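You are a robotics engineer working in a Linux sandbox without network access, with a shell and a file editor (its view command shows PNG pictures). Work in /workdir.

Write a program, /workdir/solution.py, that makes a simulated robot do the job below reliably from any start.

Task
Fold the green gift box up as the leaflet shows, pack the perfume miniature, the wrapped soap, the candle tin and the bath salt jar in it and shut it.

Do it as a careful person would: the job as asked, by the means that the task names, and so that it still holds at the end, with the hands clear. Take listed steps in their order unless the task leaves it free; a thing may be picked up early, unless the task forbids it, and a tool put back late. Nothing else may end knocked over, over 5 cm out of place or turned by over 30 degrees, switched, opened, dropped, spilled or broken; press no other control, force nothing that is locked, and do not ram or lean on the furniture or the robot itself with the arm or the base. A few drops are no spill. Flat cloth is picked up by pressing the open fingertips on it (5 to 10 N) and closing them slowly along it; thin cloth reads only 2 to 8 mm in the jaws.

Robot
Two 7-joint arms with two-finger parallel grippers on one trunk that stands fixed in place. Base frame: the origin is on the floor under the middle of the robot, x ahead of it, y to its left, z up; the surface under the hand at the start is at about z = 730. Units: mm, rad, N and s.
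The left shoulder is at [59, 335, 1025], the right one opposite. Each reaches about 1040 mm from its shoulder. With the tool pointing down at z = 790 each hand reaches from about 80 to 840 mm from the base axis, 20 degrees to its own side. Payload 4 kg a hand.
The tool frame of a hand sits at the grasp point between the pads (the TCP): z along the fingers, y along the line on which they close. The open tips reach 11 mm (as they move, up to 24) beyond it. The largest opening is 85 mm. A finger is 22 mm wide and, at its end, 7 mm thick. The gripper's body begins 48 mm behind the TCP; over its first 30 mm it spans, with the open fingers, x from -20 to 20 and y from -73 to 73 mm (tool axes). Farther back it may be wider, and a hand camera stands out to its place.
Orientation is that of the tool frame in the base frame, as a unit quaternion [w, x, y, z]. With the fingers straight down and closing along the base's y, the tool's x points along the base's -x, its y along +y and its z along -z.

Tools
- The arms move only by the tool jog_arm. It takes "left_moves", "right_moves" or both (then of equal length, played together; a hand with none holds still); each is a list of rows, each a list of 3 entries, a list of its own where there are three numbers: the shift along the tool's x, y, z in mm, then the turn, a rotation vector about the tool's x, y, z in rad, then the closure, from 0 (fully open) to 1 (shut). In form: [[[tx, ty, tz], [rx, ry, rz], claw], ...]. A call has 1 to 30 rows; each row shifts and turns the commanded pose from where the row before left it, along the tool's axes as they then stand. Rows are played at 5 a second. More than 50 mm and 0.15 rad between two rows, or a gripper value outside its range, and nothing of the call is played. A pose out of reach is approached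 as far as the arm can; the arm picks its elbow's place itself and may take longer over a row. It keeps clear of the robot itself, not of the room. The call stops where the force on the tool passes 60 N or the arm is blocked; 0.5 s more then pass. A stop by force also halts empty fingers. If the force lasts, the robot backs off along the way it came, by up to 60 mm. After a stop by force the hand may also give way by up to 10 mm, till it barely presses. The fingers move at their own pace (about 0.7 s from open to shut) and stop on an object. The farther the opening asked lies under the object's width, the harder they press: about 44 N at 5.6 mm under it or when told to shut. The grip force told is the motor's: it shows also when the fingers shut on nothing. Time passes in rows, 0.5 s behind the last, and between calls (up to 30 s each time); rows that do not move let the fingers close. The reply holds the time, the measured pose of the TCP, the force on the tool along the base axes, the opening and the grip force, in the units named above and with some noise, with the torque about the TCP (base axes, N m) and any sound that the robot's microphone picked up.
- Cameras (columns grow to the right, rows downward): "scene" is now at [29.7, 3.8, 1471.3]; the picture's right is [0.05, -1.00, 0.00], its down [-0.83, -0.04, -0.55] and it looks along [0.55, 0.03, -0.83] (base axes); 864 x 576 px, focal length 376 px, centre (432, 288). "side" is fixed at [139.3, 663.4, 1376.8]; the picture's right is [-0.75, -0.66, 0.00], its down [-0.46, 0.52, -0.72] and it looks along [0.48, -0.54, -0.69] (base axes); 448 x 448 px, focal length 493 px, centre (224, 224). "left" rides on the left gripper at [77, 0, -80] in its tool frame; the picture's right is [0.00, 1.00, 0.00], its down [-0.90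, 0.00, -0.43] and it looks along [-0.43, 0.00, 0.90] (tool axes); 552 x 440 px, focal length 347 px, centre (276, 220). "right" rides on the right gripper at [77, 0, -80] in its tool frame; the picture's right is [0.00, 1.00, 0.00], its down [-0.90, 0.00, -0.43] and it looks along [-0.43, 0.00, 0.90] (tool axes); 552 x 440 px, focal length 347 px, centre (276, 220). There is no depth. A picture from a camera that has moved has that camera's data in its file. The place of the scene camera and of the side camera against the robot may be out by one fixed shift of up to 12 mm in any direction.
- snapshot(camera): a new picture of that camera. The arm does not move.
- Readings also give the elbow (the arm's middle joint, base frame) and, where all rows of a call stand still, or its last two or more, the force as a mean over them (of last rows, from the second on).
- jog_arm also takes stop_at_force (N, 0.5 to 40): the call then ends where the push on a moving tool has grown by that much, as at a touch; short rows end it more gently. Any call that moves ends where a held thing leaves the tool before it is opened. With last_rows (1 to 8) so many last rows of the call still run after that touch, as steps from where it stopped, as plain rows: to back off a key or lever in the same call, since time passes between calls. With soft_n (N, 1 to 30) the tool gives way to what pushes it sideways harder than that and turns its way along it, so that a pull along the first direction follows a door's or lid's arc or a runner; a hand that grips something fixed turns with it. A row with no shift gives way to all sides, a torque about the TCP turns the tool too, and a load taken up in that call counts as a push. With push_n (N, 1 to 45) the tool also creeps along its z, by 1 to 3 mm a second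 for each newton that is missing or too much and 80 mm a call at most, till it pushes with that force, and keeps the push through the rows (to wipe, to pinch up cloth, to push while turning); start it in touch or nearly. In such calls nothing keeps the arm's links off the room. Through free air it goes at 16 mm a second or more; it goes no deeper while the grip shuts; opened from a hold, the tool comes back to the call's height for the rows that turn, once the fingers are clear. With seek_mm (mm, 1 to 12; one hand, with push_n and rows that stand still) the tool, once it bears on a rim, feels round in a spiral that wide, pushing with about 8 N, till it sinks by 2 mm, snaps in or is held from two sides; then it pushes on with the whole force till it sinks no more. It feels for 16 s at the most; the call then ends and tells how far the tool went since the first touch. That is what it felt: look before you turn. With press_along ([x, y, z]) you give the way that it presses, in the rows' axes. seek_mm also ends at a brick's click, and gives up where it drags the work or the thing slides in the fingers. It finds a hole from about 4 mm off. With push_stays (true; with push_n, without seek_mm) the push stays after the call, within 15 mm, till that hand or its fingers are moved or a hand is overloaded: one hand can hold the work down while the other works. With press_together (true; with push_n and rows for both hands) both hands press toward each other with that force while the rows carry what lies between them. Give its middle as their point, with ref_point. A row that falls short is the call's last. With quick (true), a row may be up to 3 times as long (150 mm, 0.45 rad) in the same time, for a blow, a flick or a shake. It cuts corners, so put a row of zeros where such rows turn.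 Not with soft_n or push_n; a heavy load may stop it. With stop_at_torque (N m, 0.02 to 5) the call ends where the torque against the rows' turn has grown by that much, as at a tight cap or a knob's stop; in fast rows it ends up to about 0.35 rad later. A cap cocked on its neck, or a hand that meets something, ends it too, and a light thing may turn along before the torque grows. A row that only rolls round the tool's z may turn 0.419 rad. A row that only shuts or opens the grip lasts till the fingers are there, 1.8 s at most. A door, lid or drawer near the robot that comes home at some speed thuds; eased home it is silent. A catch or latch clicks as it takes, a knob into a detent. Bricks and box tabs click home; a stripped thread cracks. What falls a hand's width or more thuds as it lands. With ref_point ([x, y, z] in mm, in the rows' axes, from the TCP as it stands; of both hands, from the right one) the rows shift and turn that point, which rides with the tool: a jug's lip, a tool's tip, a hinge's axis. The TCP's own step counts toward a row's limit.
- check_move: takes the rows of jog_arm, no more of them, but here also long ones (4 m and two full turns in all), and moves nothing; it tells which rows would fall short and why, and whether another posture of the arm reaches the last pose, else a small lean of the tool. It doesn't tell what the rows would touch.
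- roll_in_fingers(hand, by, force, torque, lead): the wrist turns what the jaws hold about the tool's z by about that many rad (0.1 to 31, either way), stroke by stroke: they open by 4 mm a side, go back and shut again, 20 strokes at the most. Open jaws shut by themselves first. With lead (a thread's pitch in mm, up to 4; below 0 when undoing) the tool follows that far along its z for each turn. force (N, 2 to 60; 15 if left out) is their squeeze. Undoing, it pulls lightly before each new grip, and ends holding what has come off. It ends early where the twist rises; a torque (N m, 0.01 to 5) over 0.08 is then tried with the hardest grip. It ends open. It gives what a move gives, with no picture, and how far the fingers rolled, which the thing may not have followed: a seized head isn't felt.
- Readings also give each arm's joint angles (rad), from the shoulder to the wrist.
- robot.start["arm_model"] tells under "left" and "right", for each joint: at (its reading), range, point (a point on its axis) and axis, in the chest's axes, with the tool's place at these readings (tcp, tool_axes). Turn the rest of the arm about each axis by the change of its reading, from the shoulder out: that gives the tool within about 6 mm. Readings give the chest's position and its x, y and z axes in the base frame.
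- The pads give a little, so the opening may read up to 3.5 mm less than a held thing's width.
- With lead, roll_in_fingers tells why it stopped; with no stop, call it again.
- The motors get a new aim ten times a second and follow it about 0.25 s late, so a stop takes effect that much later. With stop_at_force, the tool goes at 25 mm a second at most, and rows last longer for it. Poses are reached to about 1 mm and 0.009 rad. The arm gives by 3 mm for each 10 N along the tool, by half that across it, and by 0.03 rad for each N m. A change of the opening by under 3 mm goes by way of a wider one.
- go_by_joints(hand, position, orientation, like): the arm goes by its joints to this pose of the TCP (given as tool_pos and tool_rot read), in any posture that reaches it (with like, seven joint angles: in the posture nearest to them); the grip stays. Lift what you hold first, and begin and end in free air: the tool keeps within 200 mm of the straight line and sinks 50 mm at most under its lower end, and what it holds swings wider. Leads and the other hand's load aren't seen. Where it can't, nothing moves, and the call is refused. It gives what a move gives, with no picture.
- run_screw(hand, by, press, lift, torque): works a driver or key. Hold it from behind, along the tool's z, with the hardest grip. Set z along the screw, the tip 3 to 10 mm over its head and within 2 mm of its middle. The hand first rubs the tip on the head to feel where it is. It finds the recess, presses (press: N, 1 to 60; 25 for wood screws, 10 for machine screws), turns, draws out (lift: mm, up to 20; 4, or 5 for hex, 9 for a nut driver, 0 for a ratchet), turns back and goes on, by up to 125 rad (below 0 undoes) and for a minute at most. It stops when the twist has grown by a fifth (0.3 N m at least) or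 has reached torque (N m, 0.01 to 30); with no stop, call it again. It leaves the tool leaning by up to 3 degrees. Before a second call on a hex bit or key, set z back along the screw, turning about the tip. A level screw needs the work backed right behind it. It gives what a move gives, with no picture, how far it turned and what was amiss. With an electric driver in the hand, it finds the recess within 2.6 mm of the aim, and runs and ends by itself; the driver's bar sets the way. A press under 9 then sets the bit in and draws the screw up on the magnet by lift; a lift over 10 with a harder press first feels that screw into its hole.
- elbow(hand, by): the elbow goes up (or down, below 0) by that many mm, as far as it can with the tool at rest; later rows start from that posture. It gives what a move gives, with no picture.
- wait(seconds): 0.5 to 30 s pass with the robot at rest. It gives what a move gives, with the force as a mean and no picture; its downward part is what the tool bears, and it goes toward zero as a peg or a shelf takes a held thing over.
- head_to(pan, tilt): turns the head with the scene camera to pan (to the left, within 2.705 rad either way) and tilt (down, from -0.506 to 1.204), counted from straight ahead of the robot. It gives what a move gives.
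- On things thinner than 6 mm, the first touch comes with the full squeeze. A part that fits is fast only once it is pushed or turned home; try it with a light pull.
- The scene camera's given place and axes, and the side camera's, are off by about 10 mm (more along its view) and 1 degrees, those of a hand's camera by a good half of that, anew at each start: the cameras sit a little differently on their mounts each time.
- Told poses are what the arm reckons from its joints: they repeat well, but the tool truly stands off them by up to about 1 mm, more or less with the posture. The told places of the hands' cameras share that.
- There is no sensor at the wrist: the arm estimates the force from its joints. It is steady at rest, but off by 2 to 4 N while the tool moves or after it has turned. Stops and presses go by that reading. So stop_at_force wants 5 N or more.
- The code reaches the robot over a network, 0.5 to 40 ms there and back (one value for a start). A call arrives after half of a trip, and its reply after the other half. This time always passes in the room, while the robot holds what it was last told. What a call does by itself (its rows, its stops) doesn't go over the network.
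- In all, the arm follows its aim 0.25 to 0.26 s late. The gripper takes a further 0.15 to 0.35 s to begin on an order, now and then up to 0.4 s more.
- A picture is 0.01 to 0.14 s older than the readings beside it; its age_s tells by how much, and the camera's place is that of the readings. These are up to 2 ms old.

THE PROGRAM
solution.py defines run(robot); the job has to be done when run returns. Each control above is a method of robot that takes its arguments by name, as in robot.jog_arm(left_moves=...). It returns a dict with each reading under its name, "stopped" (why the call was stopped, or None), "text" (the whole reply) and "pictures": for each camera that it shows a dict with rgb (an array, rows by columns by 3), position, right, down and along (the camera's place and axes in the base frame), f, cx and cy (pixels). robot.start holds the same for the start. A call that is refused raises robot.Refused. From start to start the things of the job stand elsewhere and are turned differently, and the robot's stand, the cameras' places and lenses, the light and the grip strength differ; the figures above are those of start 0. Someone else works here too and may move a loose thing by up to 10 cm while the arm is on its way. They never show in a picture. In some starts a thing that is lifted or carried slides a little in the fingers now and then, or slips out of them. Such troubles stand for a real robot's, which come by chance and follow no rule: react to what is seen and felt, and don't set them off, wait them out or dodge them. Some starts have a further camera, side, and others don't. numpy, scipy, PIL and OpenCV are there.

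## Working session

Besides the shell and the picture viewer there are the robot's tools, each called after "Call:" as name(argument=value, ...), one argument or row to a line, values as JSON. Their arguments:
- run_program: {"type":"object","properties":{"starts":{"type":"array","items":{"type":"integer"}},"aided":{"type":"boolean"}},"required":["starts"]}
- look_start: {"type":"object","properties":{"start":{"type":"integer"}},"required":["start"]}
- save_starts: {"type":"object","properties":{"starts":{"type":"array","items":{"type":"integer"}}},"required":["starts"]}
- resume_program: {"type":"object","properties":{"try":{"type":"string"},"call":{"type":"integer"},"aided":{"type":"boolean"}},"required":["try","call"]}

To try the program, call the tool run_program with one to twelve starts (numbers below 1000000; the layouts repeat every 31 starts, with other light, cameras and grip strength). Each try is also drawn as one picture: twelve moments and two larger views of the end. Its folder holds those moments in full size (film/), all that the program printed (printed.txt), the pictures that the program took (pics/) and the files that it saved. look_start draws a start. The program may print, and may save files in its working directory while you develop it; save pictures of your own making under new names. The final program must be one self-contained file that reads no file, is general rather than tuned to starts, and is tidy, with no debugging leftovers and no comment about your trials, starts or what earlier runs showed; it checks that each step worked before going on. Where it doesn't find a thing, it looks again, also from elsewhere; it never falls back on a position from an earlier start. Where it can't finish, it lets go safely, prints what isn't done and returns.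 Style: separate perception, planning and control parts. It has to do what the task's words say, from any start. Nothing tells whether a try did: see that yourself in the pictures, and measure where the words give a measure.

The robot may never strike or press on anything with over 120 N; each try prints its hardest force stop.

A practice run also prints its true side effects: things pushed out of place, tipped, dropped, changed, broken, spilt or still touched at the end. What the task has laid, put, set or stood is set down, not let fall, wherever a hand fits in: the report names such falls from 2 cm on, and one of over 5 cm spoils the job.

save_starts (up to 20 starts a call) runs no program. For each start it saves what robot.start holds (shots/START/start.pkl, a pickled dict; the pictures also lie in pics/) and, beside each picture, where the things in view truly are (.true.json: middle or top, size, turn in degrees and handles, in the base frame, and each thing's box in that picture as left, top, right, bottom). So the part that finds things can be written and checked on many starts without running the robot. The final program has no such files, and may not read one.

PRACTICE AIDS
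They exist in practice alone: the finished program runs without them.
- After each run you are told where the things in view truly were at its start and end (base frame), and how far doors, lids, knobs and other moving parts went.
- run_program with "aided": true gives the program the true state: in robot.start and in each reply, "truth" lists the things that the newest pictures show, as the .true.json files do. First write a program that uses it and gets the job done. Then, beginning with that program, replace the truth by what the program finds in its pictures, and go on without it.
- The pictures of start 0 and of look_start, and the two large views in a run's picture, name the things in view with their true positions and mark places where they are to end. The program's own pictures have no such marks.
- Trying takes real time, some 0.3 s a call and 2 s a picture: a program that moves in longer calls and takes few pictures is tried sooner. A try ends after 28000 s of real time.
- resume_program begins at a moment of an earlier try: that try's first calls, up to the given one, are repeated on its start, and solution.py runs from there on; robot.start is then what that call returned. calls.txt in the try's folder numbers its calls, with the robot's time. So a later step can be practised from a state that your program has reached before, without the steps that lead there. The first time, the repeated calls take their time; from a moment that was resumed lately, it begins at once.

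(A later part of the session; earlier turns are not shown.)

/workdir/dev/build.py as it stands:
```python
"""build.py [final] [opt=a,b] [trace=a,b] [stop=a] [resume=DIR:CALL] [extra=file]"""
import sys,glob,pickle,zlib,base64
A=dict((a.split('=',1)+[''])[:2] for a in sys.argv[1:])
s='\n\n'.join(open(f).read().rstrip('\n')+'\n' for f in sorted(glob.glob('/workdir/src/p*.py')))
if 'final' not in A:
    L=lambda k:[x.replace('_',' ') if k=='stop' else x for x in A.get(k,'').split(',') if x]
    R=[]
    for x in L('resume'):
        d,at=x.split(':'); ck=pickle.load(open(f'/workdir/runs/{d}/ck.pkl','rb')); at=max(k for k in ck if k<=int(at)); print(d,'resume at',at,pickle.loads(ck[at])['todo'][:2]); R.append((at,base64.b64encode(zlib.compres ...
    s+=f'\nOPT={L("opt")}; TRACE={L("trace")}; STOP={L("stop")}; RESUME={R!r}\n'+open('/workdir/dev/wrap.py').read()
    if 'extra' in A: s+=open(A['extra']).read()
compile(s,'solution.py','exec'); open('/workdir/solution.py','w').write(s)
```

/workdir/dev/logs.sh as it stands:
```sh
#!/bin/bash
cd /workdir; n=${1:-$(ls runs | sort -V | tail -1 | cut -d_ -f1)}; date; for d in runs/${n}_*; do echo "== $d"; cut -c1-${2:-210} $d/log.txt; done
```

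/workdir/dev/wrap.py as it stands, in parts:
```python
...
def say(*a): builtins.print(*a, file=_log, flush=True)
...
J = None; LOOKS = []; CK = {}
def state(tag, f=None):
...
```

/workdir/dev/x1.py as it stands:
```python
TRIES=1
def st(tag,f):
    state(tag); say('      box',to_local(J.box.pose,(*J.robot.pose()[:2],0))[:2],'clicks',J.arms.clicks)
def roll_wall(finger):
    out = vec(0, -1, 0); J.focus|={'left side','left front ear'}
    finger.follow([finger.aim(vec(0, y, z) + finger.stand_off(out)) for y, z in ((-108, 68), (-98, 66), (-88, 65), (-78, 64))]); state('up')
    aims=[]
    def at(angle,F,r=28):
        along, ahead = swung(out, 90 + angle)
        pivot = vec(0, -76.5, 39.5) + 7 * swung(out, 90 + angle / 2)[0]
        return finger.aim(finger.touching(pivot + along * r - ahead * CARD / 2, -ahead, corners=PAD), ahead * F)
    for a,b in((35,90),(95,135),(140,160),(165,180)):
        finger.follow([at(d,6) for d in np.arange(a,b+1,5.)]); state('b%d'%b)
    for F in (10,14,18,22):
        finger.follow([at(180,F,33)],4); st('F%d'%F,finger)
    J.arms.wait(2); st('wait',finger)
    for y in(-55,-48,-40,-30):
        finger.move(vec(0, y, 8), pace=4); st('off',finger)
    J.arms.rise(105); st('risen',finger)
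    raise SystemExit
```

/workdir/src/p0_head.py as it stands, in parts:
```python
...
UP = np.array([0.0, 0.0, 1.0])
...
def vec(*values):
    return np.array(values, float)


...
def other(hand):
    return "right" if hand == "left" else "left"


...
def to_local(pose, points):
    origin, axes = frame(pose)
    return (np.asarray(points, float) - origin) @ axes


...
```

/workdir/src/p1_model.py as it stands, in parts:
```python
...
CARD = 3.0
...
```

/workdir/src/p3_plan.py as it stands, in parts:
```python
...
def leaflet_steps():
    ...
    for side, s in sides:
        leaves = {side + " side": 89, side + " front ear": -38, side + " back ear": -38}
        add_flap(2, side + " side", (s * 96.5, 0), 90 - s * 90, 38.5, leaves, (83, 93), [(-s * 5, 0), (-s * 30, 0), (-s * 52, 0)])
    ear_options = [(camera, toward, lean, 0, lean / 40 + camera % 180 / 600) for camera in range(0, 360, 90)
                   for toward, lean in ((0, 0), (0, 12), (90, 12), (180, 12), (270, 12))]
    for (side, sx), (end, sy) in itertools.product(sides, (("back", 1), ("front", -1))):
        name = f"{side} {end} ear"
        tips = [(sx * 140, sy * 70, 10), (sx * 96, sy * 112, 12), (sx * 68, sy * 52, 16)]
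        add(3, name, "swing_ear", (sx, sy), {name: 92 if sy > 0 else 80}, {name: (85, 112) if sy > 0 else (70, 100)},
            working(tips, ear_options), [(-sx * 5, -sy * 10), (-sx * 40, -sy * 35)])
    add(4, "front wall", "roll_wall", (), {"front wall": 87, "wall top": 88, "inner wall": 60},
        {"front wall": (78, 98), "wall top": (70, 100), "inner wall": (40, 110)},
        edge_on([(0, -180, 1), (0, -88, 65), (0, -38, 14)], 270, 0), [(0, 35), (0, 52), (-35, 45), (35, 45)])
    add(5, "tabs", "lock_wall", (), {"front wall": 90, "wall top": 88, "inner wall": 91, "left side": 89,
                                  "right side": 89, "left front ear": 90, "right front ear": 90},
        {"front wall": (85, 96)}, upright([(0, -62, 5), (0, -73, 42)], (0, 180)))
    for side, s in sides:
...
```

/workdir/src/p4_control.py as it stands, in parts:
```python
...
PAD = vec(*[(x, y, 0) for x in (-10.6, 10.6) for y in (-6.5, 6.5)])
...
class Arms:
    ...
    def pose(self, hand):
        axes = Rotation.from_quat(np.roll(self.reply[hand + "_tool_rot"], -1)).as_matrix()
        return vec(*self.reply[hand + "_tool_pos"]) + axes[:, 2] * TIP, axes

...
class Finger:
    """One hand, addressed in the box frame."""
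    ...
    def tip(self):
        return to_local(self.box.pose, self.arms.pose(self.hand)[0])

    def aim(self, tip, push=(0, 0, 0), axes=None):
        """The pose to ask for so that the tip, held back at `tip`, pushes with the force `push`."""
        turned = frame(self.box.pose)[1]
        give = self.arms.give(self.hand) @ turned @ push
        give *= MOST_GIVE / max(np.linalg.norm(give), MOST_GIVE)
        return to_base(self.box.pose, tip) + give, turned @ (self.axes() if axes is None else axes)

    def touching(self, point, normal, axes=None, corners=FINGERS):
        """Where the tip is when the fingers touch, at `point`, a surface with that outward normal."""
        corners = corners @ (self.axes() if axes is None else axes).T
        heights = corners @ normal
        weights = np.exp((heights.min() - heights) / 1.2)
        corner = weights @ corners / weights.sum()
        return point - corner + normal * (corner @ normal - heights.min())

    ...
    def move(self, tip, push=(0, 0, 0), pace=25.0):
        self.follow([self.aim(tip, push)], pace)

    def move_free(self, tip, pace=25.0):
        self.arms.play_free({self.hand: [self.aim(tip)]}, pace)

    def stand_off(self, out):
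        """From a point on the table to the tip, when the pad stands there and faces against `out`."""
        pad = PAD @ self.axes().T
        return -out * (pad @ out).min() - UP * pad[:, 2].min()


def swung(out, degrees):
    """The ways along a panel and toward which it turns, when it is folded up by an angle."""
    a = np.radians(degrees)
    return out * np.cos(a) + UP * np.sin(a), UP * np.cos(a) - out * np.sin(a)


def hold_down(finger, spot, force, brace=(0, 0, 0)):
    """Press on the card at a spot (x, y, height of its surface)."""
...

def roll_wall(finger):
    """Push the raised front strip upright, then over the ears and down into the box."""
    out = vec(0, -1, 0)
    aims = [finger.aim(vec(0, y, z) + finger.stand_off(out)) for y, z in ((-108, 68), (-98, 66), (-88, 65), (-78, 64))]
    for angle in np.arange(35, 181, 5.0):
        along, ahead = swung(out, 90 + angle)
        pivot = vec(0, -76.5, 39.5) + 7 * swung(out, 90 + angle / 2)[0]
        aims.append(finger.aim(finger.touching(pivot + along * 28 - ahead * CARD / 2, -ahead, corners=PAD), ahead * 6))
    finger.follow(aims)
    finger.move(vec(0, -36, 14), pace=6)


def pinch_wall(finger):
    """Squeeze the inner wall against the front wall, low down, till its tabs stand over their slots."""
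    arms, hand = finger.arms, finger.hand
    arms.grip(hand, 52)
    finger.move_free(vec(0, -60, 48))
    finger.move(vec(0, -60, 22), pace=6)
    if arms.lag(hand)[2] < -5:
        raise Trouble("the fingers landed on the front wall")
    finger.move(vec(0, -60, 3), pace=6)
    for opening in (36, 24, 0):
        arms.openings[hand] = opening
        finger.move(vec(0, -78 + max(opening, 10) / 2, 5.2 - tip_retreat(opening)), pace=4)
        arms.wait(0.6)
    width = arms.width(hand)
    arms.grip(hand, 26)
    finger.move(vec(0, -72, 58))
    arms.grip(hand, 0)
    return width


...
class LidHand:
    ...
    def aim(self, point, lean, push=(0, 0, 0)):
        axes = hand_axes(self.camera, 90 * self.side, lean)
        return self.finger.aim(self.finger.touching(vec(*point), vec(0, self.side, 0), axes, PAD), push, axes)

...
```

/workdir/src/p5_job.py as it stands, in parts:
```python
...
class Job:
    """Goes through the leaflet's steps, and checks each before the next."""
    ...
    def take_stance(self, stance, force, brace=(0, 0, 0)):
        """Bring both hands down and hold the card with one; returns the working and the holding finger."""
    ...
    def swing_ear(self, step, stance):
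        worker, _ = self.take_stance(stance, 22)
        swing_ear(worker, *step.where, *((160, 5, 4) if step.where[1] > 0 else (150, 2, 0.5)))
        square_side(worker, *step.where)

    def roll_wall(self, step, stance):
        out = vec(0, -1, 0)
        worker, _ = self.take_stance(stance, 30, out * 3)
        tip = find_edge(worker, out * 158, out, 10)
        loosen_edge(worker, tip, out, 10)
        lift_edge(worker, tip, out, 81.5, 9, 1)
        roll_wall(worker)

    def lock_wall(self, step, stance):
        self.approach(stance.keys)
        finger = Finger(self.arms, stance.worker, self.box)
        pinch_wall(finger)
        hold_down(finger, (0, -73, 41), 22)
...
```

```bash
cd /workdir && dev/logs.sh
```

```text
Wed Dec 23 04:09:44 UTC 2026
== runs/050_start1
#152 t226 FRONT WALL cost 0.7 box [487, 192, 47]: r [0, -180] cam-90 lean14@-180; l [0, 35] cam90 lean27@45
  up         t250 Ls84 Lfe89 FW85 WT6 IW5 |l 0.4,35.7,5.9 F-1,-3,-25 |r 1.2,-89.0,66.0 F-2,0,0
  b90        t253 Ls84 Lfe110 FW92 WT68 IW14 |l 0.5,35.8,5.9 F-1,-3,-25 |r 6.0,-45.9,46.1 F-2,2,-4
  b135       t256 Ls84 Lfe104 FW92 WT54 IW54 |l 0.5,35.8,5.9 F-1,-3,-25 |r 6.2,-39.6,37.4 F6,-3,-21
  b160       t257 Ls88 Lfe89 FW88 WT87 IW70 |l 0.6,35.7,5.9 F-1,-3,-25 |r 4.5,-46.7,15.6 F-3,-7,-1
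  b180       t259 Ls88 Lfe89 FW88 WT87 IW75 |l 0.4,35.2,6.0 F-1,-2,-25 |r 4.2,-49.4,14.3 F-5,-13,-1
  F10        t260 Ls88 Lfe89 FW88 WT87 IW75 |l 0.4,35.0,6.1 F-1,-2,-25 |r 4.1,-50.2,14.4 F-1,-16,-8
      box [-0.5  0.2] clicks 0
  F14        t260 Ls88 Lfe89 FW88 WT87 IW75 |l 0.3,33.3,6.3 F-1,1,-24 |r 4.0,-51.7,14.4 F-1,-19,-8
      box [-0.5 -1.2] clicks 0
  F18        t261 Ls88 Lfe89 FW88 WT86 IW76 |l 0.3,31.6,6.2 F-1,4,-23 |r 4.2,-53.3,14.6 F-1,-22,-9
      box [-0.6 -2.6] clicks 0
  F22        t262 Ls88 Lfe89 FW88 WT86 IW77 |l 0.4,30.3,6.3 F-1,6,-23 |r 4.3,-55.4,14.5 F-2,-24,-8
      box [-0.6 -4. ] clicks 0
  wait       t265 Ls88 Lfe89 FW88 WT83 IW81 |l 0.4,29.9,6.4 F-1,7,-23 |r 4.3,-56.6,14.3 F-2,-23,-8
      box [-0.7 -5.4] clicks 0
  off        t267 Ls88 Lfe89 FW88 WT82 IW79 |l 0.5,29.8,6.3 F-1,7,-23 |r 0.8,-51.9,7.9 F-2,-3,1
      box [-0.7 -5.4] clicks 0
  off        t268 Ls88 Lfe89 FW87 WT80 IW72 |l 0.4,29.9,6.3 F-1,7,-23 |r 0.7,-46.9,7.3 F-2,-1,2
      box [-0.7 -5.4] clicks 0
  off        t269 Ls88 Lfe86 FW51 WT49 IW46 |l 0.3,30.1,6.3 F-1,7,-23 |r 0.6,-39.5,6.9 F-2,-1,2
      box [ 0.1 -4.7] clicks 0
  off        t270 Ls88 Lfe86 FW51 WT49 IW46 |l 0.4,30.4,6.3 F-1,6,-23 |r 1.0,-29.6,7.3 F-2,-0,2
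      box [-0.6 -4. ] clicks 0
  risen      t272 Ls88 Lfe86 FW51 WT49 IW46 |l 1.1,30.8,105.8 F-1,-1,-2 |r 1.2,-29.2,103.4 F-1,-0,2
      box [-0.6 -2.6] clicks 0
END #185 t272 real 102 cpu 5 Ls88 Rs88 Lfe86 Rfe86 Lbe95 Rbe92 FW51 WT49 IW46 todo ['front wall', 'tabs', 'left wing']
```

```bash
cd /workdir && python3 - <<'E'
s=open('dev/x1.py').read()
a=s.index("    for F in (10,14,18,22):"); b=s.index("    for y in(-55")
s=s[:a]+'''    H=Finger(J.arms,other(finger.hand),J.box); H.move(H.tip(),vec(0,8,-30),pace=4)
    t=finger.tip(); finger.move(t-out*2,pace=4); finger.move(vec(0,t[1]+2,4.5),pace=4); st('low',finger)
    for F in (6,10,14,18,22):
        t=finger.tip(); finger.move(vec(0,t[1]-1,t[2]),out*F+UP*F*.25,pace=3); st('F%d'%F,finger)
        if J.arms.clicks: break
    t=finger.tip(); finger.move(t,out*F-UP*F*.4,pace=3); st('down',finger)
'''+s[b:]
s=s.replace("state(tag); say('      box',to_local(J.box.pose,(*J.robot.pose()[:2],0))[:2],'clicks',J.arms.clicks)","state(tag+' b%.0f c%d'%(to_local(J.box.pose,(*J.robot.pose()[:2],0))[1],J.arms.clicks))").replace("(-55,-48,-40,-30)","(-50,-30)")
open('dev/x1.py','w').write(s)
E
python3 dev/build.py opt=trueangles resume=049_start1:151,049_start21:153 extra=dev/x1.py
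```

```text
049_start1 resume at 151 ['front wall', 'tabs']
049_start21 resume at 153 ['front wall', 'tabs']
```

Call:
resume_program(
  try="049_start1",
  call=151,
  aided=true,
)

```text
start 1: the program ran to its end; ended at 275 s after 36 calls; force stops 0; side effects: none; picture: runs/051_start1/film.png
truly, at the start (base frame, mm): green gift box middle [487.0, 192.0, 731.0], turned 47.0 degrees; perfume miniature middle [560.0, -215.0, 749.0], turned 176.0 degrees; green gift box inside top [486.0, 193.0, 733.0], turned 47.0 degrees; wrapped soap middle [477.0, -208.0, 749.0], turned 180.0 degrees; candle tin middle [568.0, -115.0, 750.0], turned 176.0 degrees; bath salt jar middle [484.0, -109.0, 751.0], turned 176.0 degrees; goods board middle [522.0, -164.0, 734.0], turned 176.0 degrees; green gift box back wall middle [418.0, 257.0, 731.0], turned to -0.0 degrees (shut 90.0, open 0.0); green gift box right side middle [567.0, 276.0, 731.0], turned to 0.0 degrees (shut 90.0, open 0.0); green gift box right back ear middle [497.0, 341.0, 731.0], turned to 0.0 degrees (shut 90.0, open 0.0); green gift box front wall middle [557.0, 126.0, 731.0], turned to -0.0 degrees (shut 90.0, open 0.0); green gift box lid middle [352.0, 319.0, 731.0], turned to 0.0 degrees (shut 90.0, open 0.0); green gift box right front ear middle [637.0, 210.0, 731.0], turned to 0.0 degrees (shut 90.0, open 0.0); green gift box left side middle [408.0, 108.0, 731.0], turned to 0.0 degrees (shut 90.0, open 0.0); green gift box right lid wing middle [423.0, 398.0, 731.0], turned to 0.0 degrees (shut 90.0, open 0.0); green gift box left back ear middle [339.0, 173.0, 731.0], turned to 0.0 degrees (shut 90.0, open 0.0)
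truly, at the end (base frame, mm): green gift box middle [487.0, 191.0, 731.0], turned 47.0 degrees; perfume miniature middle [560.0, -215.0, 749.0], turned 176.0 degrees; green gift box inside top [486.0, 193.0, 733.0], turned 47.0 degrees; wrapped soap middle [477.0, -208.0, 749.0], turned 180.0 degrees; candle tin middle [568.0, -115.0, 750.0], turned 176.0 degrees; bath salt jar middle [484.0, -109.0, 751.0], turned 176.0 degrees; green gift box wall top middle [541.0, 141.0, 770.0], turned to 78.4 degrees (shut 90.0, open 0.0); green gift box inner wall middle [538.0, 144.0, 752.0], turned to 100.3 degrees (shut 90.0, open 0.0); green gift box front wall middle [543.0, 139.0, 751.0], turned to 89.3 degrees (shut 90.0, open 0.0); green gift box right back ear middle [485.0, 296.0, 751.0], turned to 91.6 degrees (shut 90.0, open 0.0); green gift box left front ear middle [491.0, 88.0, 751.0], turned to 89.5 degrees (shut 90.0, open 0.0); green gift box back wall middle [417.0, 257.0, 732.0], turned to 0.1 degrees (shut 90.0, open 0.0); green gift box left back ear middle [384.0, 185.0, 751.0], turned to 94.9 degrees (shut 90.0, open 0.0); green gift box right front ear middle [591.0, 195.0, 751.0], turned to 89.5 degrees (shut 90.0, open 0.0); green gift box right side middle [553.0, 262.0, 751.0], turned to 89.0 degrees (shut 90.0, open 0.0); green gift box left side middle [421.0, 121.0, 751.0], turned to 89.0 degrees (shut 90.0, open 0.0)
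truly, parts that move: green gift box back wall turns from 90 (shut) to 0 (open) degrees: -0 at the start, -0 to 0.9 on the way, 0.1 at the end; green gift box right side turns from 90 (shut) to 0 (open) degrees: 0 at the start, 0 to 90.6 on the way, 89 at the end; green gift box right back ear turns from 90 (shut) to 0 (open) degrees: 0 at the start, 0 to 91.6 on the way, 91.6 at the end; green gift box front wall turns from 90 (shut) to 0 (open) degrees: -0 at the start, -0 to 92 on the way, 89.3 at the end; green gift box lid turns from 90 (shut) to 0 (open) degrees: 0 at the start, 0 to 0 on the way, 0 at the end; green gift box right front ear turns from 90 (shut) to 0 (open) degrees: 0 at the start, 0 to 107.1 on the way, 89.5 at the end; green gift box left side turns from 90 (shut) to 0 (open) degrees: 0 at the start, 0 to 90.3 on the way, 89 at the end; green gift box right lid wing turns from 90 (shut) to 0 (open) degrees: 0 at the start, 0 to 0 on the way, 0 at the end
```

```bash
cd /workdir && dev/logs.sh
```

```text
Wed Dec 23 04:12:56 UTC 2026
== runs/051_start1
#152 t226 FRONT WALL cost 0.7 box [487, 192, 47]: r [0, -180] cam-90 lean14@-180; l [0, 35] cam90 lean27@45
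  up         t251 Ls84 Lfe89 FW85 WT7 IW5 |l 0.8,35.6,6.4 F-1,-3,-26 |r 0.7,-89.8,66.0 F-1,1,-0
  b90        t254 Ls84 Lfe110 FW92 WT69 IW14 |l 0.8,35.6,6.4 F-1,-3,-26 |r 5.3,-46.5,46.3 F-0,3,-5
  b135       t256 Ls84 Lfe104 FW92 WT57 IW48 |l 0.8,35.6,6.3 F-1,-3,-26 |r 5.5,-40.2,38.3 F8,-2,-23
  b160       t257 Ls89 Lfe89 FW88 WT88 IW67 |l 0.8,35.5,6.4 F-1,-3,-26 |r 3.4,-46.3,15.6 F-1,-7,-2
  b180       t259 Ls89 Lfe89 FW88 WT89 IW72 |l 0.7,34.6,6.4 F-1,-1,-25 |r 2.8,-49.6,14.5 F-3,-13,-2
  low b0 c0  t262 Ls89 Lfe89 FW88 WT92 IW66 |l 0.7,34.6,6.5 F-0,8,-30 |r 1.0,-44.5,5.0 F-1,-3,0
  F6 b0 c0   t263 Ls89 Lfe89 FW88 WT91 IW68 |l 0.7,34.6,6.5 F-0,8,-30 |r 0.3,-45.5,4.5 F-1,-6,2
  F10 b0 c0  t264 Ls89 Lfe89 FW88 WT90 IW70 |l 0.7,34.6,6.5 F-0,8,-30 |r 0.3,-46.0,4.7 F-0,-10,2
  F14 b0 c0  t265 Ls89 Lfe89 FW88 WT84 IW80 |l 0.8,34.5,6.5 F-0,8,-30 |r 0.5,-48.7,5.5 F-0,-12,3
  F18 b0 c0  t266 Ls89 Lfe89 FW88 WT76 IW92 |l 0.7,34.4,6.5 F-0,8,-30 |r 0.5,-51.7,6.3 F-0,-16,4
  F22 b-2 c0 t267 Ls89 Lfe90 FW90 WT71 IW109 |l 1.0,34.3,6.5 F-0,9,-30 |r 1.2,-60.5,9.1 F0,-15,2
  down b-2 c0 t269 Ls89 Lfe90 FW90 WT75 IW106 |l 0.9,34.2,6.5 F-0,9,-30 |r 1.5,-60.7,8.6 F-1,-21,-8
  off b-2 c0 t271 Ls89 Lfe90 FW89 WT78 IW100 |l 1.0,34.3,6.5 F-0,9,-30 |r 0.5,-50.6,7.9 F-1,0,0
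  off b-2 c0 t273 Ls89 Lfe90 FW89 WT78 IW100 |l 1.0,34.5,6.5 F-0,8,-30 |r 0.8,-31.2,7.5 F-2,1,1
  risen b-1 c0 t275 Ls89 Lfe90 FW89 WT78 IW100 |l 1.9,34.6,105.2 F-1,-0,-0 |r 1.1,-31.3,104.7 F-1,0,1
END #187 t275 real 106 cpu 5 Ls89 Rs89 Lfe90 Rfe90 Lbe95 Rbe92 FW89 WT78 IW100 todo ['front wall', 'tabs', 'left wing']
```

```bash
cd /workdir && python3 - <<'E'
p=open('src/p4_control.py').read()
a=p.index("def roll_wall("); b=p.index("def pinch_wall(")
p=p[:a]+'''def roll_wall(finger):
    """Push the raised front strip upright, then over the ears and down into the box."""
    out = vec(0, -1, 0)
    aims = [finger.aim(vec(0, y, z) + finger.stand_off(out)) for y, z in ((-108, 68), (-98, 66), (-88, 65), (-78, 64))]
    for angle in np.arange(35, 166, 5.0):
        along, ahead = swung(out, 90 + angle)
        pivot = vec(0, -76.5, 39.5) + 7 * swung(out, 90 + angle / 2)[0]
        aims.append(finger.aim(finger.touching(pivot + along * 28 - ahead * CARD / 2, -ahead, corners=PAD), ahead * 6))
    finger.follow(aims)


def push_tabs(finger):
    """Push the inner wall's foot over the floor to its slots, with a drag upward that eases the tabs along."""
    out = vec(0, -1, 0)
    home = vec(0, -68, CARD + 1.5) + finger.stand_off(out)
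    y = max(finger.tip()[1] + 2, home[1] + 12)
    finger.follow([finger.aim((0, y, z)) for z in (finger.tip()[2], home[2])], 4)
    for force in (8, 14, 18, 21, 23, 25, 27):
        finger.move((0, finger.tip()[1] - 1, home[2] + 1), (out + UP * 0.3) * force, pace=3)
        if finger.tip()[1] < home[1] - 1.5 and force > 20:
            break
    finger.move(finger.tip(), out * 15 - UP * 6, pace=4)
    finger.follow([finger.aim(finger.tip() - out * 6), finger.aim(home - out * 6 + UP * 48)], 10)


'''+p[b:]
open('src/p4_control.py','w').write(p)
j=open('src/p5_job.py').read()
j=j.replace("(150, 2, 0.5)","(155, 3, 1.5)")
j=j.replace('''        worker, _ = self.take_stance(stance, 30, out * 3)''','''        worker, holder = self.take_stance(stance, 30, out * 3)''')
j=j.replace('''        roll_wall(worker)
''','''        roll_wall(worker)
        holder.move(holder.tip(), vec(0, 10, -36), pace=5)
        push_tabs(worker)
        worker.move_free((0, -73, 52))
        hold_down(worker, (0, -73, 41), 22)
''')
open('src/p5_job.py','w').write(j)
E
sed -i 's/{name: 92 if sy > 0 else 80}/{name: 92 if sy > 0 else 86}/' src/p3_plan.py
cat > dev/x1.py <<'E'
TRIES=1
_follow=Finger.follow
def follow(s,aims,pace=45.0):
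    fn=sys._getframe(1).f_code.co_name; fn2=sys._getframe(2).f_code.co_name
    if fn=='roll_wall':
        J.focus|={'left side','left front ear','right front ear'}
        for a,b in((0,4),(4,16),(16,21),(21,25),(25,99)): _follow(s,aims[a:b],pace); state('roll',s)
    else:
        _follow(s,aims,pace)
        if 'push_tabs' in (fn,fn2): state('tabs b%.0f'%to_local(J.box.pose,(*J.robot.pose()[:2],0))[1],s)
import sys
Finger.follow=follow
_f=Job.roll_wall
def _g(s,*a):
    _f(s,*a); s.focus=None; state('rolled c%d'%s.arms.clicks)
Job.roll_wall=_g
E
python3 dev/build.py opt=trueangles,ck resume=049_start1:71,049_start21:72 stop=tabs extra=dev/x1.py
```

```text
049_start1 resume at 71 ['left back ear', 'left front ear']
049_start21 resume at 72 ['left back ear', 'left front ear']
```

Call:
resume_program(
  try="049_start21",
  call=72,
  aided=true,
)

```text
start 21: the program ran to its end; ended at 287 s after 128 calls; force stops 0; side effects: none; picture: runs/052_start21/film.png
truly, at the start (base frame, mm): green gift box middle [603.0, -65.0, 731.0], turned -56.0 degrees; perfume miniature middle [396.0, -268.0, 749.0], turned -34.0 degrees; green gift box inside top [604.0, -64.0, 733.0], turned -56.0 degrees; wrapped soap middle [466.0, -315.0, 749.0], turned -30.0 degrees; candle tin middle [340.0, -351.0, 750.0], turned -34.0 degrees; bath salt jar middle [410.0, -398.0, 751.0], turned -34.0 degrees; green gift box left front ear middle [458.0, -24.0, 731.0], turned to 0.0 degrees (shut 90.0, open 0.0); green gift box left side middle [538.0, 31.0, 731.0], turned to 0.0 degrees (shut 90.0, open 0.0); green gift box inner wall middle [487.0, -143.0, 731.0], turned to 0.0 degrees (shut 90.0, open 0.0); green gift box wall top middle [505.0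, -131.0, 731.0], turned to -0.0 degrees (shut 90.0, open 0.0); green gift box front wall middle [523.0, -119.0, 731.0], turned to -0.0 degrees (shut 90.0, open 0.0); goods board middle [404.0, -331.0, 734.0], turned -34.0 degrees; green gift box left back ear middle [617.0, 84.0, 731.0], turned to 0.0 degrees (shut 90.0, open 0.0); green gift box right front ear middle [587.0, -215.0, 731.0], turned to 0.0 degrees (shut 90.0, open 0.0); green gift box back wall middle [682.0, -11.0, 731.0], turned to -0.0 degrees (shut 90.0, open 0.0); green gift box right side middle [667.0, -161.0, 731.0], turned to 0.0 degrees (shut 90.0, open 0.0)
truly, at the end (base frame, mm): green gift box middle [601.0, -66.0, 731.0], turned -56.0 degrees; perfume miniature middle [396.0, -268.0, 749.0], turned -34.0 degrees; green gift box inside top [602.0, -65.0, 733.0], turned -56.0 degrees; wrapped soap middle [466.0, -315.0, 749.0], turned -30.0 degrees; candle tin middle [340.0, -351.0, 750.0], turned -34.0 degrees; bath salt jar middle [410.0, -398.0, 751.0], turned -34.0 degrees; green gift box inner wall middle [531.0, -112.0, 779.0], turned to 33.5 degrees (shut 90.0, open 0.0); green gift box wall top middle [518.0, -121.0, 765.0], turned to 56.5 degrees (shut 90.0, open 0.0); green gift box front wall middle [527.0, -115.0, 747.0], turned to 51.5 degrees (shut 90.0, open 0.0); green gift box left back ear middle [619.0, 36.0, 750.0], turned to 95.2 degrees (shut 90.0, open 0.0); green gift box back wall middle [681.0, -12.0, 732.0], turned to 0.1 degrees (shut 90.0, open 0.0); green gift box right front ear middle [579.0, -167.0, 750.0], turned to 87.3 degrees (shut 90.0, open 0.0); green gift box left front ear middle [498.0, -46.0, 751.0], turned to 86.4 degrees (shut 90.0, open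 0.0); green gift box right back ear middle [701.0, -88.0, 750.0], turned to 96.1 degrees (shut 90.0, open 0.0); green gift box left side middle [547.0, 15.0, 751.0], turned to 89.6 degrees (shut 90.0, open 0.0); green gift box right side middle [654.0, -146.0, 751.0], turned to 90.8 degrees (shut 90.0, open 0.0)
truly, parts that move: green gift box left front ear turns from 90 (shut) to 0 (open) degrees: 0 at the start, -75.5 to 150.9 on the way, 86.4 at the end; green gift box left side turns from 90 (shut) to 0 (open) degrees: 0 at the start, 0 to 159.6 on the way, 89.6 at the end; green gift box inner wall turns from 90 (shut) to 0 (open) degrees: 0 at the start, 0 to 61.1 on the way, 33.5 at the end; green gift box wall top turns from 90 (shut) to 0 (open) degrees: -0 at the start, -0 to 98.5 on the way, 56.5 at the end; green gift box front wall turns from 90 (shut) to 0 (open) degrees: -0 at the start, -0 to 91.2 on the way, 51.5 at the end; green gift box left back ear turns from 90 (shut) to 0 (open) degrees: 0 at the start, -75.5 to 164.9 on the way, 95.2 at the end; green gift box right front ear turns from 90 (shut) to 0 (open) degrees: 0 at the start, -78.3 to 155.6 on the way, 87.3 at the end; green gift box back wall turns from 90 (shut) to 0 (open) degrees: -0 at the start, -0.2 to 0.5 on the way, 0.1 at the end
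```

```bash
cd /workdir && dev/logs.sh
```

```text
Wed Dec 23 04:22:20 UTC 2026
== runs/052_start21
@73
#73 t126 RIGHT FRONT EAR cost 0.2 box [601, -64, -55]: r [140, -70] cam0 lean0@-90; l [-5, 10] cam135 lean27@-225
  look2 srl  err [-0.8 -0.4  0.2] Rfe86/85 0.2s
@94
#94 t149 LEFT BACK EAR cost 0.4 box [600, -64, -55]: l [-140, 70] cam0 lean0@-90; r [40, -35] cam0 lean27@-45
  look5 slr  err [ 0.7 -0.7  0.3] Lbe92/95 0.2s
@115
#115 t178 LEFT FRONT EAR cost 0.4 box [601, -65, -55]: l [-140, -70] cam-90 lean0@-90; r [40, 35] cam0 lean14@-45
  look8 slr  err [ 0.3 -0.2  0.3] Lfe86/83 0.2s
@136
#136 t203 RIGHT BACK EAR cost 0.8 box [601, -66, -55]: r [140, 70] cam-0 lean12@-90; l [-40, -35] cam135 lean14@-225
  look11 srl  err [-1.  -0.2  0.1] Rbe92/96 0.2s
@158
#158 t236 FRONT WALL cost 1.3 box [600, -66, -55]: r [0, -180] cam-60 lean0@-90; l [0, 52] cam135 lean27@-225
  look13 slr  err [-2.7 -1.2  0. ]  0.2s
  roll       t259 Ls87 Lfe89 Rfe89 FW83 WT7 IW5 |r 0.5,-91.1,63.6 F-1,1,0
  roll       t262 Ls86 Lfe100 Rfe100 FW91 WT74 IW10 |r 0.3,-43.2,45.3 F-0,-1,-4
  roll       t264 Ls89 Lfe99 Rfe97 FW91 WT85 IW16 |r -1.6,-32.6,35.7 F1,-1,-9
  roll       t265 Ls91 Lfe94 Rfe95 FW91 WT98 IW21 |r -1.6,-35.2,26.5 F2,-5,-7
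  roll       t267 Ls91 Lfe92 Rfe92 FW90 WT98 IW54 |r -1.6,-45.0,17.0 F2,-9,-4
  tabs b2    t270 Ls91 Lfe90 Rfe90 FW89 WT98 IW54 |r 0.0,-39.5,8.4 F0,-4,-4
  tabs b2    t271 Ls91 Lfe90 Rfe90 FW89 WT98 IW57 |r -0.2,-40.9,7.5 F0,-6,-1
  tabs b2    t272 Ls91 Lfe89 Rfe89 FW88 WT98 IW59 |r -0.1,-42.5,8.1 F0,-12,-1
  tabs b2    t272 Ls91 Lfe89 Rfe89 FW88 WT97 IW59 |r -0.2,-42.9,8.3 F0,-17,1
  tabs b2    t273 Ls91 Lfe89 Rfe89 FW88 WT97 IW60 |r -0.4,-43.5,8.9 F1,-19,1
  tabs b1    t274 Ls91 Lfe89 Rfe89 FW88 WT97 IW60 |r -0.1,-44.9,10.6 F1,-19,-2
  tabs b1    t275 Ls91 Lfe89 Rfe89 FW88 WT96 IW60 |r -0.3,-46.1,11.9 F1,-21,-4
  tabs b1    t275 Ls91 Lfe89 Rfe89 FW88 WT96 IW61 |r -0.4,-46.5,11.9 F1,-24,-3
  tabs b1    t276 Ls91 Lfe89 Rfe89 FW88 WT96 IW61 |r -0.4,-46.6,11.8 F-0,-15,-6
  tabs b1    t279 Ls90 Lfe87 Rfe88 FW57 WT66 IW37 |r -0.2,-73.5,51.5 F0,-2,2
  rolled c0  t283 Ls90 Rs91 Lfe87 Rfe88 Lbe95 Rbe96 FW55 WT74 IW48 |l 0.5,52.3,7.6 F-0,7,-26 |r 0.4,-71.8,40.0 F-1,-2,-19
  look14 srl  err [-2.  -1.6 -0.1] FW87/52 WT88/56 IW60/34 0.2s
  !! #200 t287 the front wall stands at 52 degrees, the wall top stands at 56 degrees, the inner wall stands at 34 degrees
  trouble    t287 Ls90 Rs91 Lfe86 Rfe87 Lbe95 Rbe96 FW52 WT56 IW34 |l -0.6,54.1,104.3 F-1,-1,1 |r 0.7,-70.7,104.9 F-1,-1,0
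END #200 t287 real 295 cpu 9 Ls90 Rs91 Lfe86 Rfe87 Lbe95 Rbe96 FW52 WT56 IW34 todo ['front wall', 'tabs', 'left wing']
```

```bash
cd /workdir && python3 - <<'E'
p=open('src/p4_control.py').read()
a=p.index("    for angle in np.arange(35, 166"); b=p.index("def pinch_wall(")
p=p[:a]+'''    for angle in np.arange(35, 131, 5.0):
        along, ahead = swung(out, 90 + angle)
        pivot = vec(0, -76.5, 39.5) + 7 * swung(out, 90 + angle / 2)[0]
        aims.append(finger.aim(finger.touching(pivot + along * 28 - ahead * CARD / 2, -ahead, corners=PAD), ahead * 6))
    foot = vec(0, -52, CARD) + finger.stand_off(out)
    finger.follow(aims + [finger.aim(foot + UP * z, out * 3 - UP * 4) for z in np.linspace(18, 0, 7)])


def push_tabs(finger):
    """Push the inner wall's foot over the floor to its slots, with a drag upward that eases the tabs along."""
    out = vec(0, -1, 0)
    home, low = vec(0, -68, 0) + finger.stand_off(out), finger.tip()[2]
    for force in (8, 13, 17, 20, 23, 25, 27):
        finger.move((0, finger.tip()[1] - 1, low + 0.5), (out + UP * 0.25) * force, pace=3)
        if finger.tip()[1] < home[1] - 1.5 and force > 19:
            break
    finger.move(finger.tip(), out * 15 - UP * 6, pace=4)
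    finger.follow([finger.aim(finger.tip() - out * 6), finger.aim(home - out * 6 + UP * 52)], 10)


'''+p[b:]
open('src/p4_control.py','w').write(p)
E
sed -i 's/(16,21),(21,25),(25,99)/(16,24),(24,27),(27,99)/' dev/x1.py
python3 dev/build.py opt=trueangles,ck resume=049_start1:151,052_start21:158 stop=tabs extra=dev/x1.py
```

```text
049_start1 resume at 151 ['front wall', 'tabs']
052_start21 resume at 158 ['front wall', 'tabs']
```

Call:
resume_program(
  try="052_start21",
  call=158,
  aided=true,
)

```text
start 21: the program ran to its end; ended at 289 s after 42 calls; force stops 0; side effects: none; picture: runs/053_start21/film.png
truly, at the start (base frame, mm): green gift box middle [603.0, -65.0, 731.0], turned -56.0 degrees; perfume miniature middle [396.0, -268.0, 749.0], turned -34.0 degrees; green gift box inside top [604.0, -64.0, 733.0], turned -56.0 degrees; wrapped soap middle [466.0, -315.0, 749.0], turned -30.0 degrees; candle tin middle [340.0, -351.0, 750.0], turned -34.0 degrees; bath salt jar middle [410.0, -398.0, 751.0], turned -34.0 degrees; green gift box left front ear middle [458.0, -24.0, 731.0], turned to 0.0 degrees (shut 90.0, open 0.0); green gift box left side middle [538.0, 31.0, 731.0], turned to 0.0 degrees (shut 90.0, open 0.0); green gift box inner wall middle [487.0, -143.0, 731.0], turned to 0.0 degrees (shut 90.0, open 0.0); green gift box wall top middle [505.0, -131.0, 731.0], turned to -0.0 degrees (shut 90.0, open 0.0); green gift box front wall middle [523.0, -119.0, 731.0], turned to -0.0 degrees (shut 90.0, open 0.0); goods board middle [404.0, -331.0, 734.0], turned -34.0 degrees; green gift box left back ear middle [617.0, 84.0, 731.0], turned to 0.0 degrees (shut 90.0, open 0.0); green gift box right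 front ear middle [587.0, -215.0, 731.0], turned to 0.0 degrees (shut 90.0, open 0.0); green gift box back wall middle [682.0, -11.0, 731.0], turned to -0.0 degrees (shut 90.0, open 0.0); green gift box right side middle [667.0, -161.0, 731.0], turned to 0.0 degrees (shut 90.0, open 0.0)
truly, at the end (base frame, mm): green gift box middle [598.0, -68.0, 731.0], turned -57.0 degrees; perfume miniature middle [396.0, -268.0, 749.0], turned -34.0 degrees; green gift box inside top [599.0, -67.0, 733.0], turned -57.0 degrees; wrapped soap middle [466.0, -315.0, 749.0], turned -30.0 degrees; candle tin middle [340.0, -351.0, 750.0], turned -34.0 degrees; bath salt jar middle [410.0, -398.0, 751.0], turned -34.0 degrees; green gift box inner wall middle [527.0, -114.0, 779.0], turned to 33.5 degrees (shut 90.0, open 0.0); green gift box wall top middle [514.0, -123.0, 764.0], turned to 56.1 degrees (shut 90.0, open 0.0); green gift box front wall middle [524.0, -117.0, 746.0], turned to 50.7 degrees (shut 90.0, open 0.0); green gift box left back ear middle [616.0, 34.0, 750.0], turned to 95.2 degrees (shut 90.0, open 0.0); green gift box back wall middle [678.0, -15.0, 732.0], turned to 0.2 degrees (shut 90.0, open 0.0); green gift box right front ear middle [576.0, -170.0, 750.0], turned to 87.2 degrees (shut 90.0, open 0.0); green gift box left front ear middle [495.0, -48.0, 751.0], turned to 86.3 degrees (shut 90.0, open 0.0); green gift box right back ear middle [698.0, -91.0, 750.0], turned to 96.1 degrees (shut 90.0, open 0.0); green gift box left side middle [544.0, 13.0, 751.0], turned to 89.6 degrees (shut 90.0, open 0.0); green gift box right side middle [651.0, -148.0, 751.0], turned to 90.7 degrees (shut 90.0, open 0.0)
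truly, parts that move: green gift box left front ear turns from 90 (shut) to 0 (open) degrees: 0 at the start, -38.6 to 150.9 on the way, 86.3 at the end; green gift box left side turns from 90 (shut) to 0 (open) degrees: 0 at the start, 0 to 90.7 on the way, 89.6 at the end; green gift box inner wall turns from 90 (shut) to 0 (open) degrees: 0 at the start, 0 to 59.8 on the way, 33.5 at the end; green gift box wall top turns from 90 (shut) to 0 (open) degrees: -0 at the start, -0 to 98.2 on the way, 56.1 at the end; green gift box front wall turns from 90 (shut) to 0 (open) degrees: -0 at the start, -0 to 91.2 on the way, 50.7 at the end; green gift box left back ear turns from 90 (shut) to 0 (open) degrees: 0 at the start, -38.6 to 164.9 on the way, 95.2 at the end; green gift box right front ear turns from 90 (shut) to 0 (open) degrees: 0 at the start, -41.4 to 155.6 on the way, 87.2 at the end; green gift box back wall turns from 90 (shut) to 0 (open) degrees: -0 at the start, -0.2 to 0.6 on the way, 0.2 at the end
```

```bash
cd /workdir && dev/logs.sh; head -5 runs/052_start21/calls.txt | cut -c1-150;  sed -n '72,76p' runs/052_start21/calls.txt | cut -c1-100; wc -l runs/052_start21/calls.txt
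```

```text
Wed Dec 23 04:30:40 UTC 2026
== runs/053_start21
@159
#159 t240 FRONT WALL cost 1.3 box [600, -66, -55]: r [0, -180] cam-60 lean0@-90; l [0, 52] cam135 lean27@-225
  look1 slr  err [-2.5 -1.   0.1]  0.2s
  roll       t263 Ls87 Lfe89 Rfe89 FW84 WT7 IW6 |r -0.0,-90.4,63.7 F0,-0,1
  roll       t266 Ls86 Lfe101 Rfe101 FW91 WT75 IW10 |r 0.8,-43.6,44.2 F-1,-1,-2
  roll       t268 Ls91 Lfe94 Rfe94 FW91 WT98 IW22 |r -1.0,-35.1,26.3 F1,-4,-5
  roll       t270 Ls91 Lfe89 Rfe89 FW88 WT97 IW60 |r -0.4,-53.3,24.3 F1,-14,-13
  roll       t271 Ls91 Lfe89 Rfe89 FW88 WT97 IW59 |r 0.4,-49.9,16.2 F-0,-16,-17
  tabs b-2   t274 Ls91 Lfe89 Rfe89 FW88 WT97 IW60 |r 0.2,-50.3,17.8 F-0,-8,0
  tabs b-2   t275 Ls91 Lfe89 Rfe89 FW88 WT97 IW60 |r -0.0,-51.0,18.3 F0,-12,1
  tabs b-2   t276 Ls91 Lfe89 Rfe89 FW88 WT97 IW60 |r -0.1,-51.3,18.6 F0,-17,1
  tabs b-2   t276 Ls91 Lfe89 Rfe89 FW88 WT97 IW60 |r -0.2,-51.6,18.7 F0,-20,2
  tabs b-2   t277 Ls91 Lfe89 Rfe89 FW88 WT97 IW60 |r 0.1,-53.1,20.7 F0,-20,-2
  tabs b-3   t278 Ls91 Lfe89 Rfe89 FW88 WT97 IW60 |r -0.1,-54.8,23.0 F1,-20,-5
  tabs b-3   t279 Ls91 Lfe89 Rfe89 FW88 WT97 IW60 |r -0.2,-55.1,23.0 F1,-24,-4
  tabs b-3   t280 Ls91 Lfe89 Rfe89 FW88 WT97 IW60 |r -0.2,-55.3,22.9 F-0,-15,-6
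  tabs b-3   t282 Ls90 Lfe87 Rfe88 FW55 WT68 IW38 |r -0.3,-73.7,51.6 F0,-1,1
  rolled c0  t286 Ls90 Rs91 Lfe88 Rfe88 Lbe95 Rbe96 FW55 WT72 IW51 |l -0.1,48.2,7.6 F-0,8,-27 |r -0.1,-71.1,39.8 F-0,-3,-19
  look2 srl  err [-2.4 -2.5  0.8] FW87/51 WT88/56 IW60/34 0.2s
  !! #200 t289 the front wall stands at 51 degrees, the wall top stands at 56 degrees, the inner wall stands at 34 degrees
  trouble    t289 Ls90 Rs91 Lfe86 Rfe87 Lbe95 Rbe96 FW51 WT56 IW34 |l -2.1,53.2,105.5 F1,1,-1 |r -1.0,-65.1,104.5 F-0,-1,1
END #200 t289 real 92 cpu 5 Ls90 Rs91 Lfe86 Rfe87 Lbe95 Rbe96 FW51 WT56 IW34 todo ['front wall', 'tabs', 'left wing']
1 8.7 s go_by_joints
2 11.0 s jog_arm
3 21.0 s go_by_joints
4 23.1 s jog_arm
5 23.1 s snapshot
72 121.8 s wait
73 125.9 s wait
74 128.5 s jog_arm
75 128.5 s snapshot
76 128.6 s snapshot
200 runs/052_start21/calls.txt
```

```bash
cd /workdir && sed -i 's/foot = vec(0, -52, CARD) + finger.stand_off(out)/foot = vec(0, -52, CARD) + finger.stand_off(-out)/; s/home, low = vec(0, -68, 0) + finger.stand_off(out)/home, low = vec(0, -68, 0) + finger.stand_off(-out)/' src/p4_control.py && python3 dev/build.py opt=trueangles,ck resume=049_start1:151,052_start21:158 stop=tabs extra=dev/x1.py
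```

```text
049_start1 resume at 151 ['front wall', 'tabs']
052_start21 resume at 158 ['front wall', 'tabs']
```

Call:
resume_program(
  try="052_start21",
  call=158,
  aided=true,
)

```text
start 21: the program ran to its end; ended at 288 s after 42 calls; force stops 0; side effects: none; picture: runs/054_start21/film.png
truly, at the start (base frame, mm): green gift box middle [603.0, -65.0, 731.0], turned -56.0 degrees; perfume miniature middle [396.0, -268.0, 749.0], turned -34.0 degrees; green gift box inside top [604.0, -64.0, 733.0], turned -56.0 degrees; wrapped soap middle [466.0, -315.0, 749.0], turned -30.0 degrees; candle tin middle [340.0, -351.0, 750.0], turned -34.0 degrees; bath salt jar middle [410.0, -398.0, 751.0], turned -34.0 degrees; green gift box left front ear middle [458.0, -24.0, 731.0], turned to 0.0 degrees (shut 90.0, open 0.0); green gift box left side middle [538.0, 31.0, 731.0], turned to 0.0 degrees (shut 90.0, open 0.0); green gift box inner wall middle [487.0, -143.0, 731.0], turned to 0.0 degrees (shut 90.0, open 0.0); green gift box wall top middle [505.0, -131.0, 731.0], turned to -0.0 degrees (shut 90.0, open 0.0); green gift box front wall middle [523.0, -119.0, 731.0], turned to -0.0 degrees (shut 90.0, open 0.0); goods board middle [404.0, -331.0, 734.0], turned -34.0 degrees; green gift box left back ear middle [617.0, 84.0, 731.0], turned to 0.0 degrees (shut 90.0, open 0.0); green gift box right front ear middle [587.0, -215.0, 731.0], turned to 0.0 degrees (shut 90.0, open 0.0); green gift box back wall middle [682.0, -11.0, 731.0], turned to -0.0 degrees (shut 90.0, open 0.0); green gift box right side middle [667.0, -161.0, 731.0], turned to 0.0 degrees (shut 90.0, open 0.0)
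truly, at the end (base frame, mm): green gift box middle [600.0, -66.0, 731.0], turned -56.0 degrees; perfume miniature middle [396.0, -268.0, 749.0], turned -34.0 degrees; green gift box inside top [602.0, -65.0, 733.0], turned -56.0 degrees; wrapped soap middle [466.0, -315.0, 749.0], turned -30.0 degrees; candle tin middle [340.0, -351.0, 750.0], turned -34.0 degrees; bath salt jar middle [410.0, -398.0, 751.0], turned -34.0 degrees; green gift box wall top middle [539.0, -107.0, 771.0], turned to 70.7 degrees (shut 90.0, open 0.0); green gift box inner wall middle [543.0, -105.0, 753.0], turned to 104.9 degrees (shut 90.0, open 0.0); green gift box front wall middle [536.0, -109.0, 751.0], turned to 89.3 degrees (shut 90.0, open 0.0); green gift box left back ear middle [618.0, 35.0, 750.0], turned to 95.2 degrees (shut 90.0, open 0.0); green gift box right front ear middle [580.0, -168.0, 750.0], turned to 89.5 degrees (shut 90.0, open 0.0); green gift box back wall middle [680.0, -13.0, 732.0], turned to 0.2 degrees (shut 90.0, open 0.0); green gift box left front ear middle [499.0, -46.0, 750.0], turned to 89.5 degrees (shut 90.0, open 0.0); green gift box right back ear middle [701.0, -89.0, 750.0], turned to 96.1 degrees (shut 90.0, open 0.0); green gift box left side middle [547.0, 14.0, 751.0], turned to 90.7 degrees (shut 90.0, open 0.0); green gift box right side middle [654.0, -146.0, 751.0], turned to 90.8 degrees (shut 90.0, open 0.0)
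truly, parts that move: green gift box left front ear turns from 90 (shut) to 0 (open) degrees: 0 at the start, 0 to 100.2 on the way, 89.5 at the end; green gift box left side turns from 90 (shut) to 0 (open) degrees: 0 at the start, 0 to 90.8 on the way, 90.7 at the end; green gift box inner wall turns from 90 (shut) to 0 (open) degrees: 0 at the start, 0 to 105.6 on the way, 104.9 at the end; green gift box wall top turns from 90 (shut) to 0 (open) degrees: -0 at the start, -0 to 98.6 on the way, 70.7 at the end; green gift box front wall turns from 90 (shut) to 0 (open) degrees: -0 at the start, -0 to 91.2 on the way, 89.3 at the end; green gift box left back ear turns from 90 (shut) to 0 (open) degrees: 0 at the start, 0 to 95.2 on the way, 95.2 at the end; green gift box right front ear turns from 90 (shut) to 0 (open) degrees: 0 at the start, 0 to 100.4 on the way, 89.5 at the end; green gift box back wall turns from 90 (shut) to 0 (open) degrees: -0 at the start, -0 to 0.7 on the way, 0.2 at the end
```

```bash
cd /workdir && dev/logs.sh
```

```text
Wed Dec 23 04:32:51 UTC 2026
== runs/054_start21
@159
#159 t240 FRONT WALL cost 1.3 box [600, -66, -55]: r [0, -180] cam-60 lean0@-90; l [0, 52] cam135 lean27@-225
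  look1 slr  err [-2.8 -1.6  0.1]  0.2s
  roll       t263 Ls87 Lfe89 Rfe89 FW83 WT6 IW5 |r -0.4,-90.8,64.8 F1,1,-2
  roll       t266 Ls86 Lfe100 Rfe100 FW91 WT74 IW10 |r 0.4,-43.4,45.2 F-1,-1,-4
  roll       t268 Ls91 Lfe94 Rfe95 FW91 WT98 IW17 |r -1.6,-35.0,28.3 F2,-3,-8
  roll       t270 Ls91 Lfe94 Rfe94 FW91 WT99 IW39 |r -0.4,-37.8,18.3 F0,-4,-8
  roll       t271 Ls91 Lfe92 Rfe92 FW91 WT98 IW54 |r -0.5,-38.1,3.0 F0,-5,-2
  tabs b2    t273 Ls91 Lfe89 Rfe89 FW88 WT98 IW56 |r -0.6,-39.7,3.2 F1,-7,2
  tabs b2    t274 Ls91 Lfe89 Rfe89 FW88 WT97 IW59 |r -0.7,-41.5,3.4 F1,-12,3
  tabs b2    t275 Ls91 Lfe89 Rfe89 FW88 WT97 IW60 |r -0.6,-42.2,3.4 F1,-17,5
  tabs b1    t276 Ls91 Lfe89 Rfe89 FW88 WT96 IW61 tilt1 |r -0.8,-43.6,4.3 F1,-19,3
  tabs b-1   t276 Ls91 Lfe89 Rfe89 FW88 WT94 IW64 |r -1.0,-45.4,4.2 F1,-21,4
  tabs b-2   t278 Ls91 Lfe89 Rfe89 FW88 WT80 IW86 |r -0.9,-51.2,3.3 F1,-18,3
  tabs b-2   t279 Ls91 Lfe90 Rfe90 FW89 WT71 IW103 |r -0.6,-56.0,4.1 F1,-21,3
  tabs b-3   t280 Ls91 Lfe90 Rfe90 FW89 WT70 IW106 |r -0.3,-57.4,3.9 F-0,-13,-7
  tabs b0    t282 Ls91 Lfe90 Rfe90 FW89 WT70 IW106 |r -0.1,-48.7,51.6 F-0,-2,1
  rolled c0  t286 Ls91 Rs91 Lfe90 Rfe90 Lbe95 Rbe96 FW89 WT71 IW105 |l 0.9,51.7,7.7 F-1,8,-27 |r 0.3,-72.5,42.3 F-0,0,-24
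  look2 srl  err [ 1.5 -1.   0.3] FW87/89 WT88/71 IW60/105 0.2s
END #200 t288 real 88 cpu 5 Ls91 Rs91 Lfe90 Rfe90 Lbe95 Rbe96 FW89 WT71 IW105 todo ['tabs', 'left wing', 'right wing']
```

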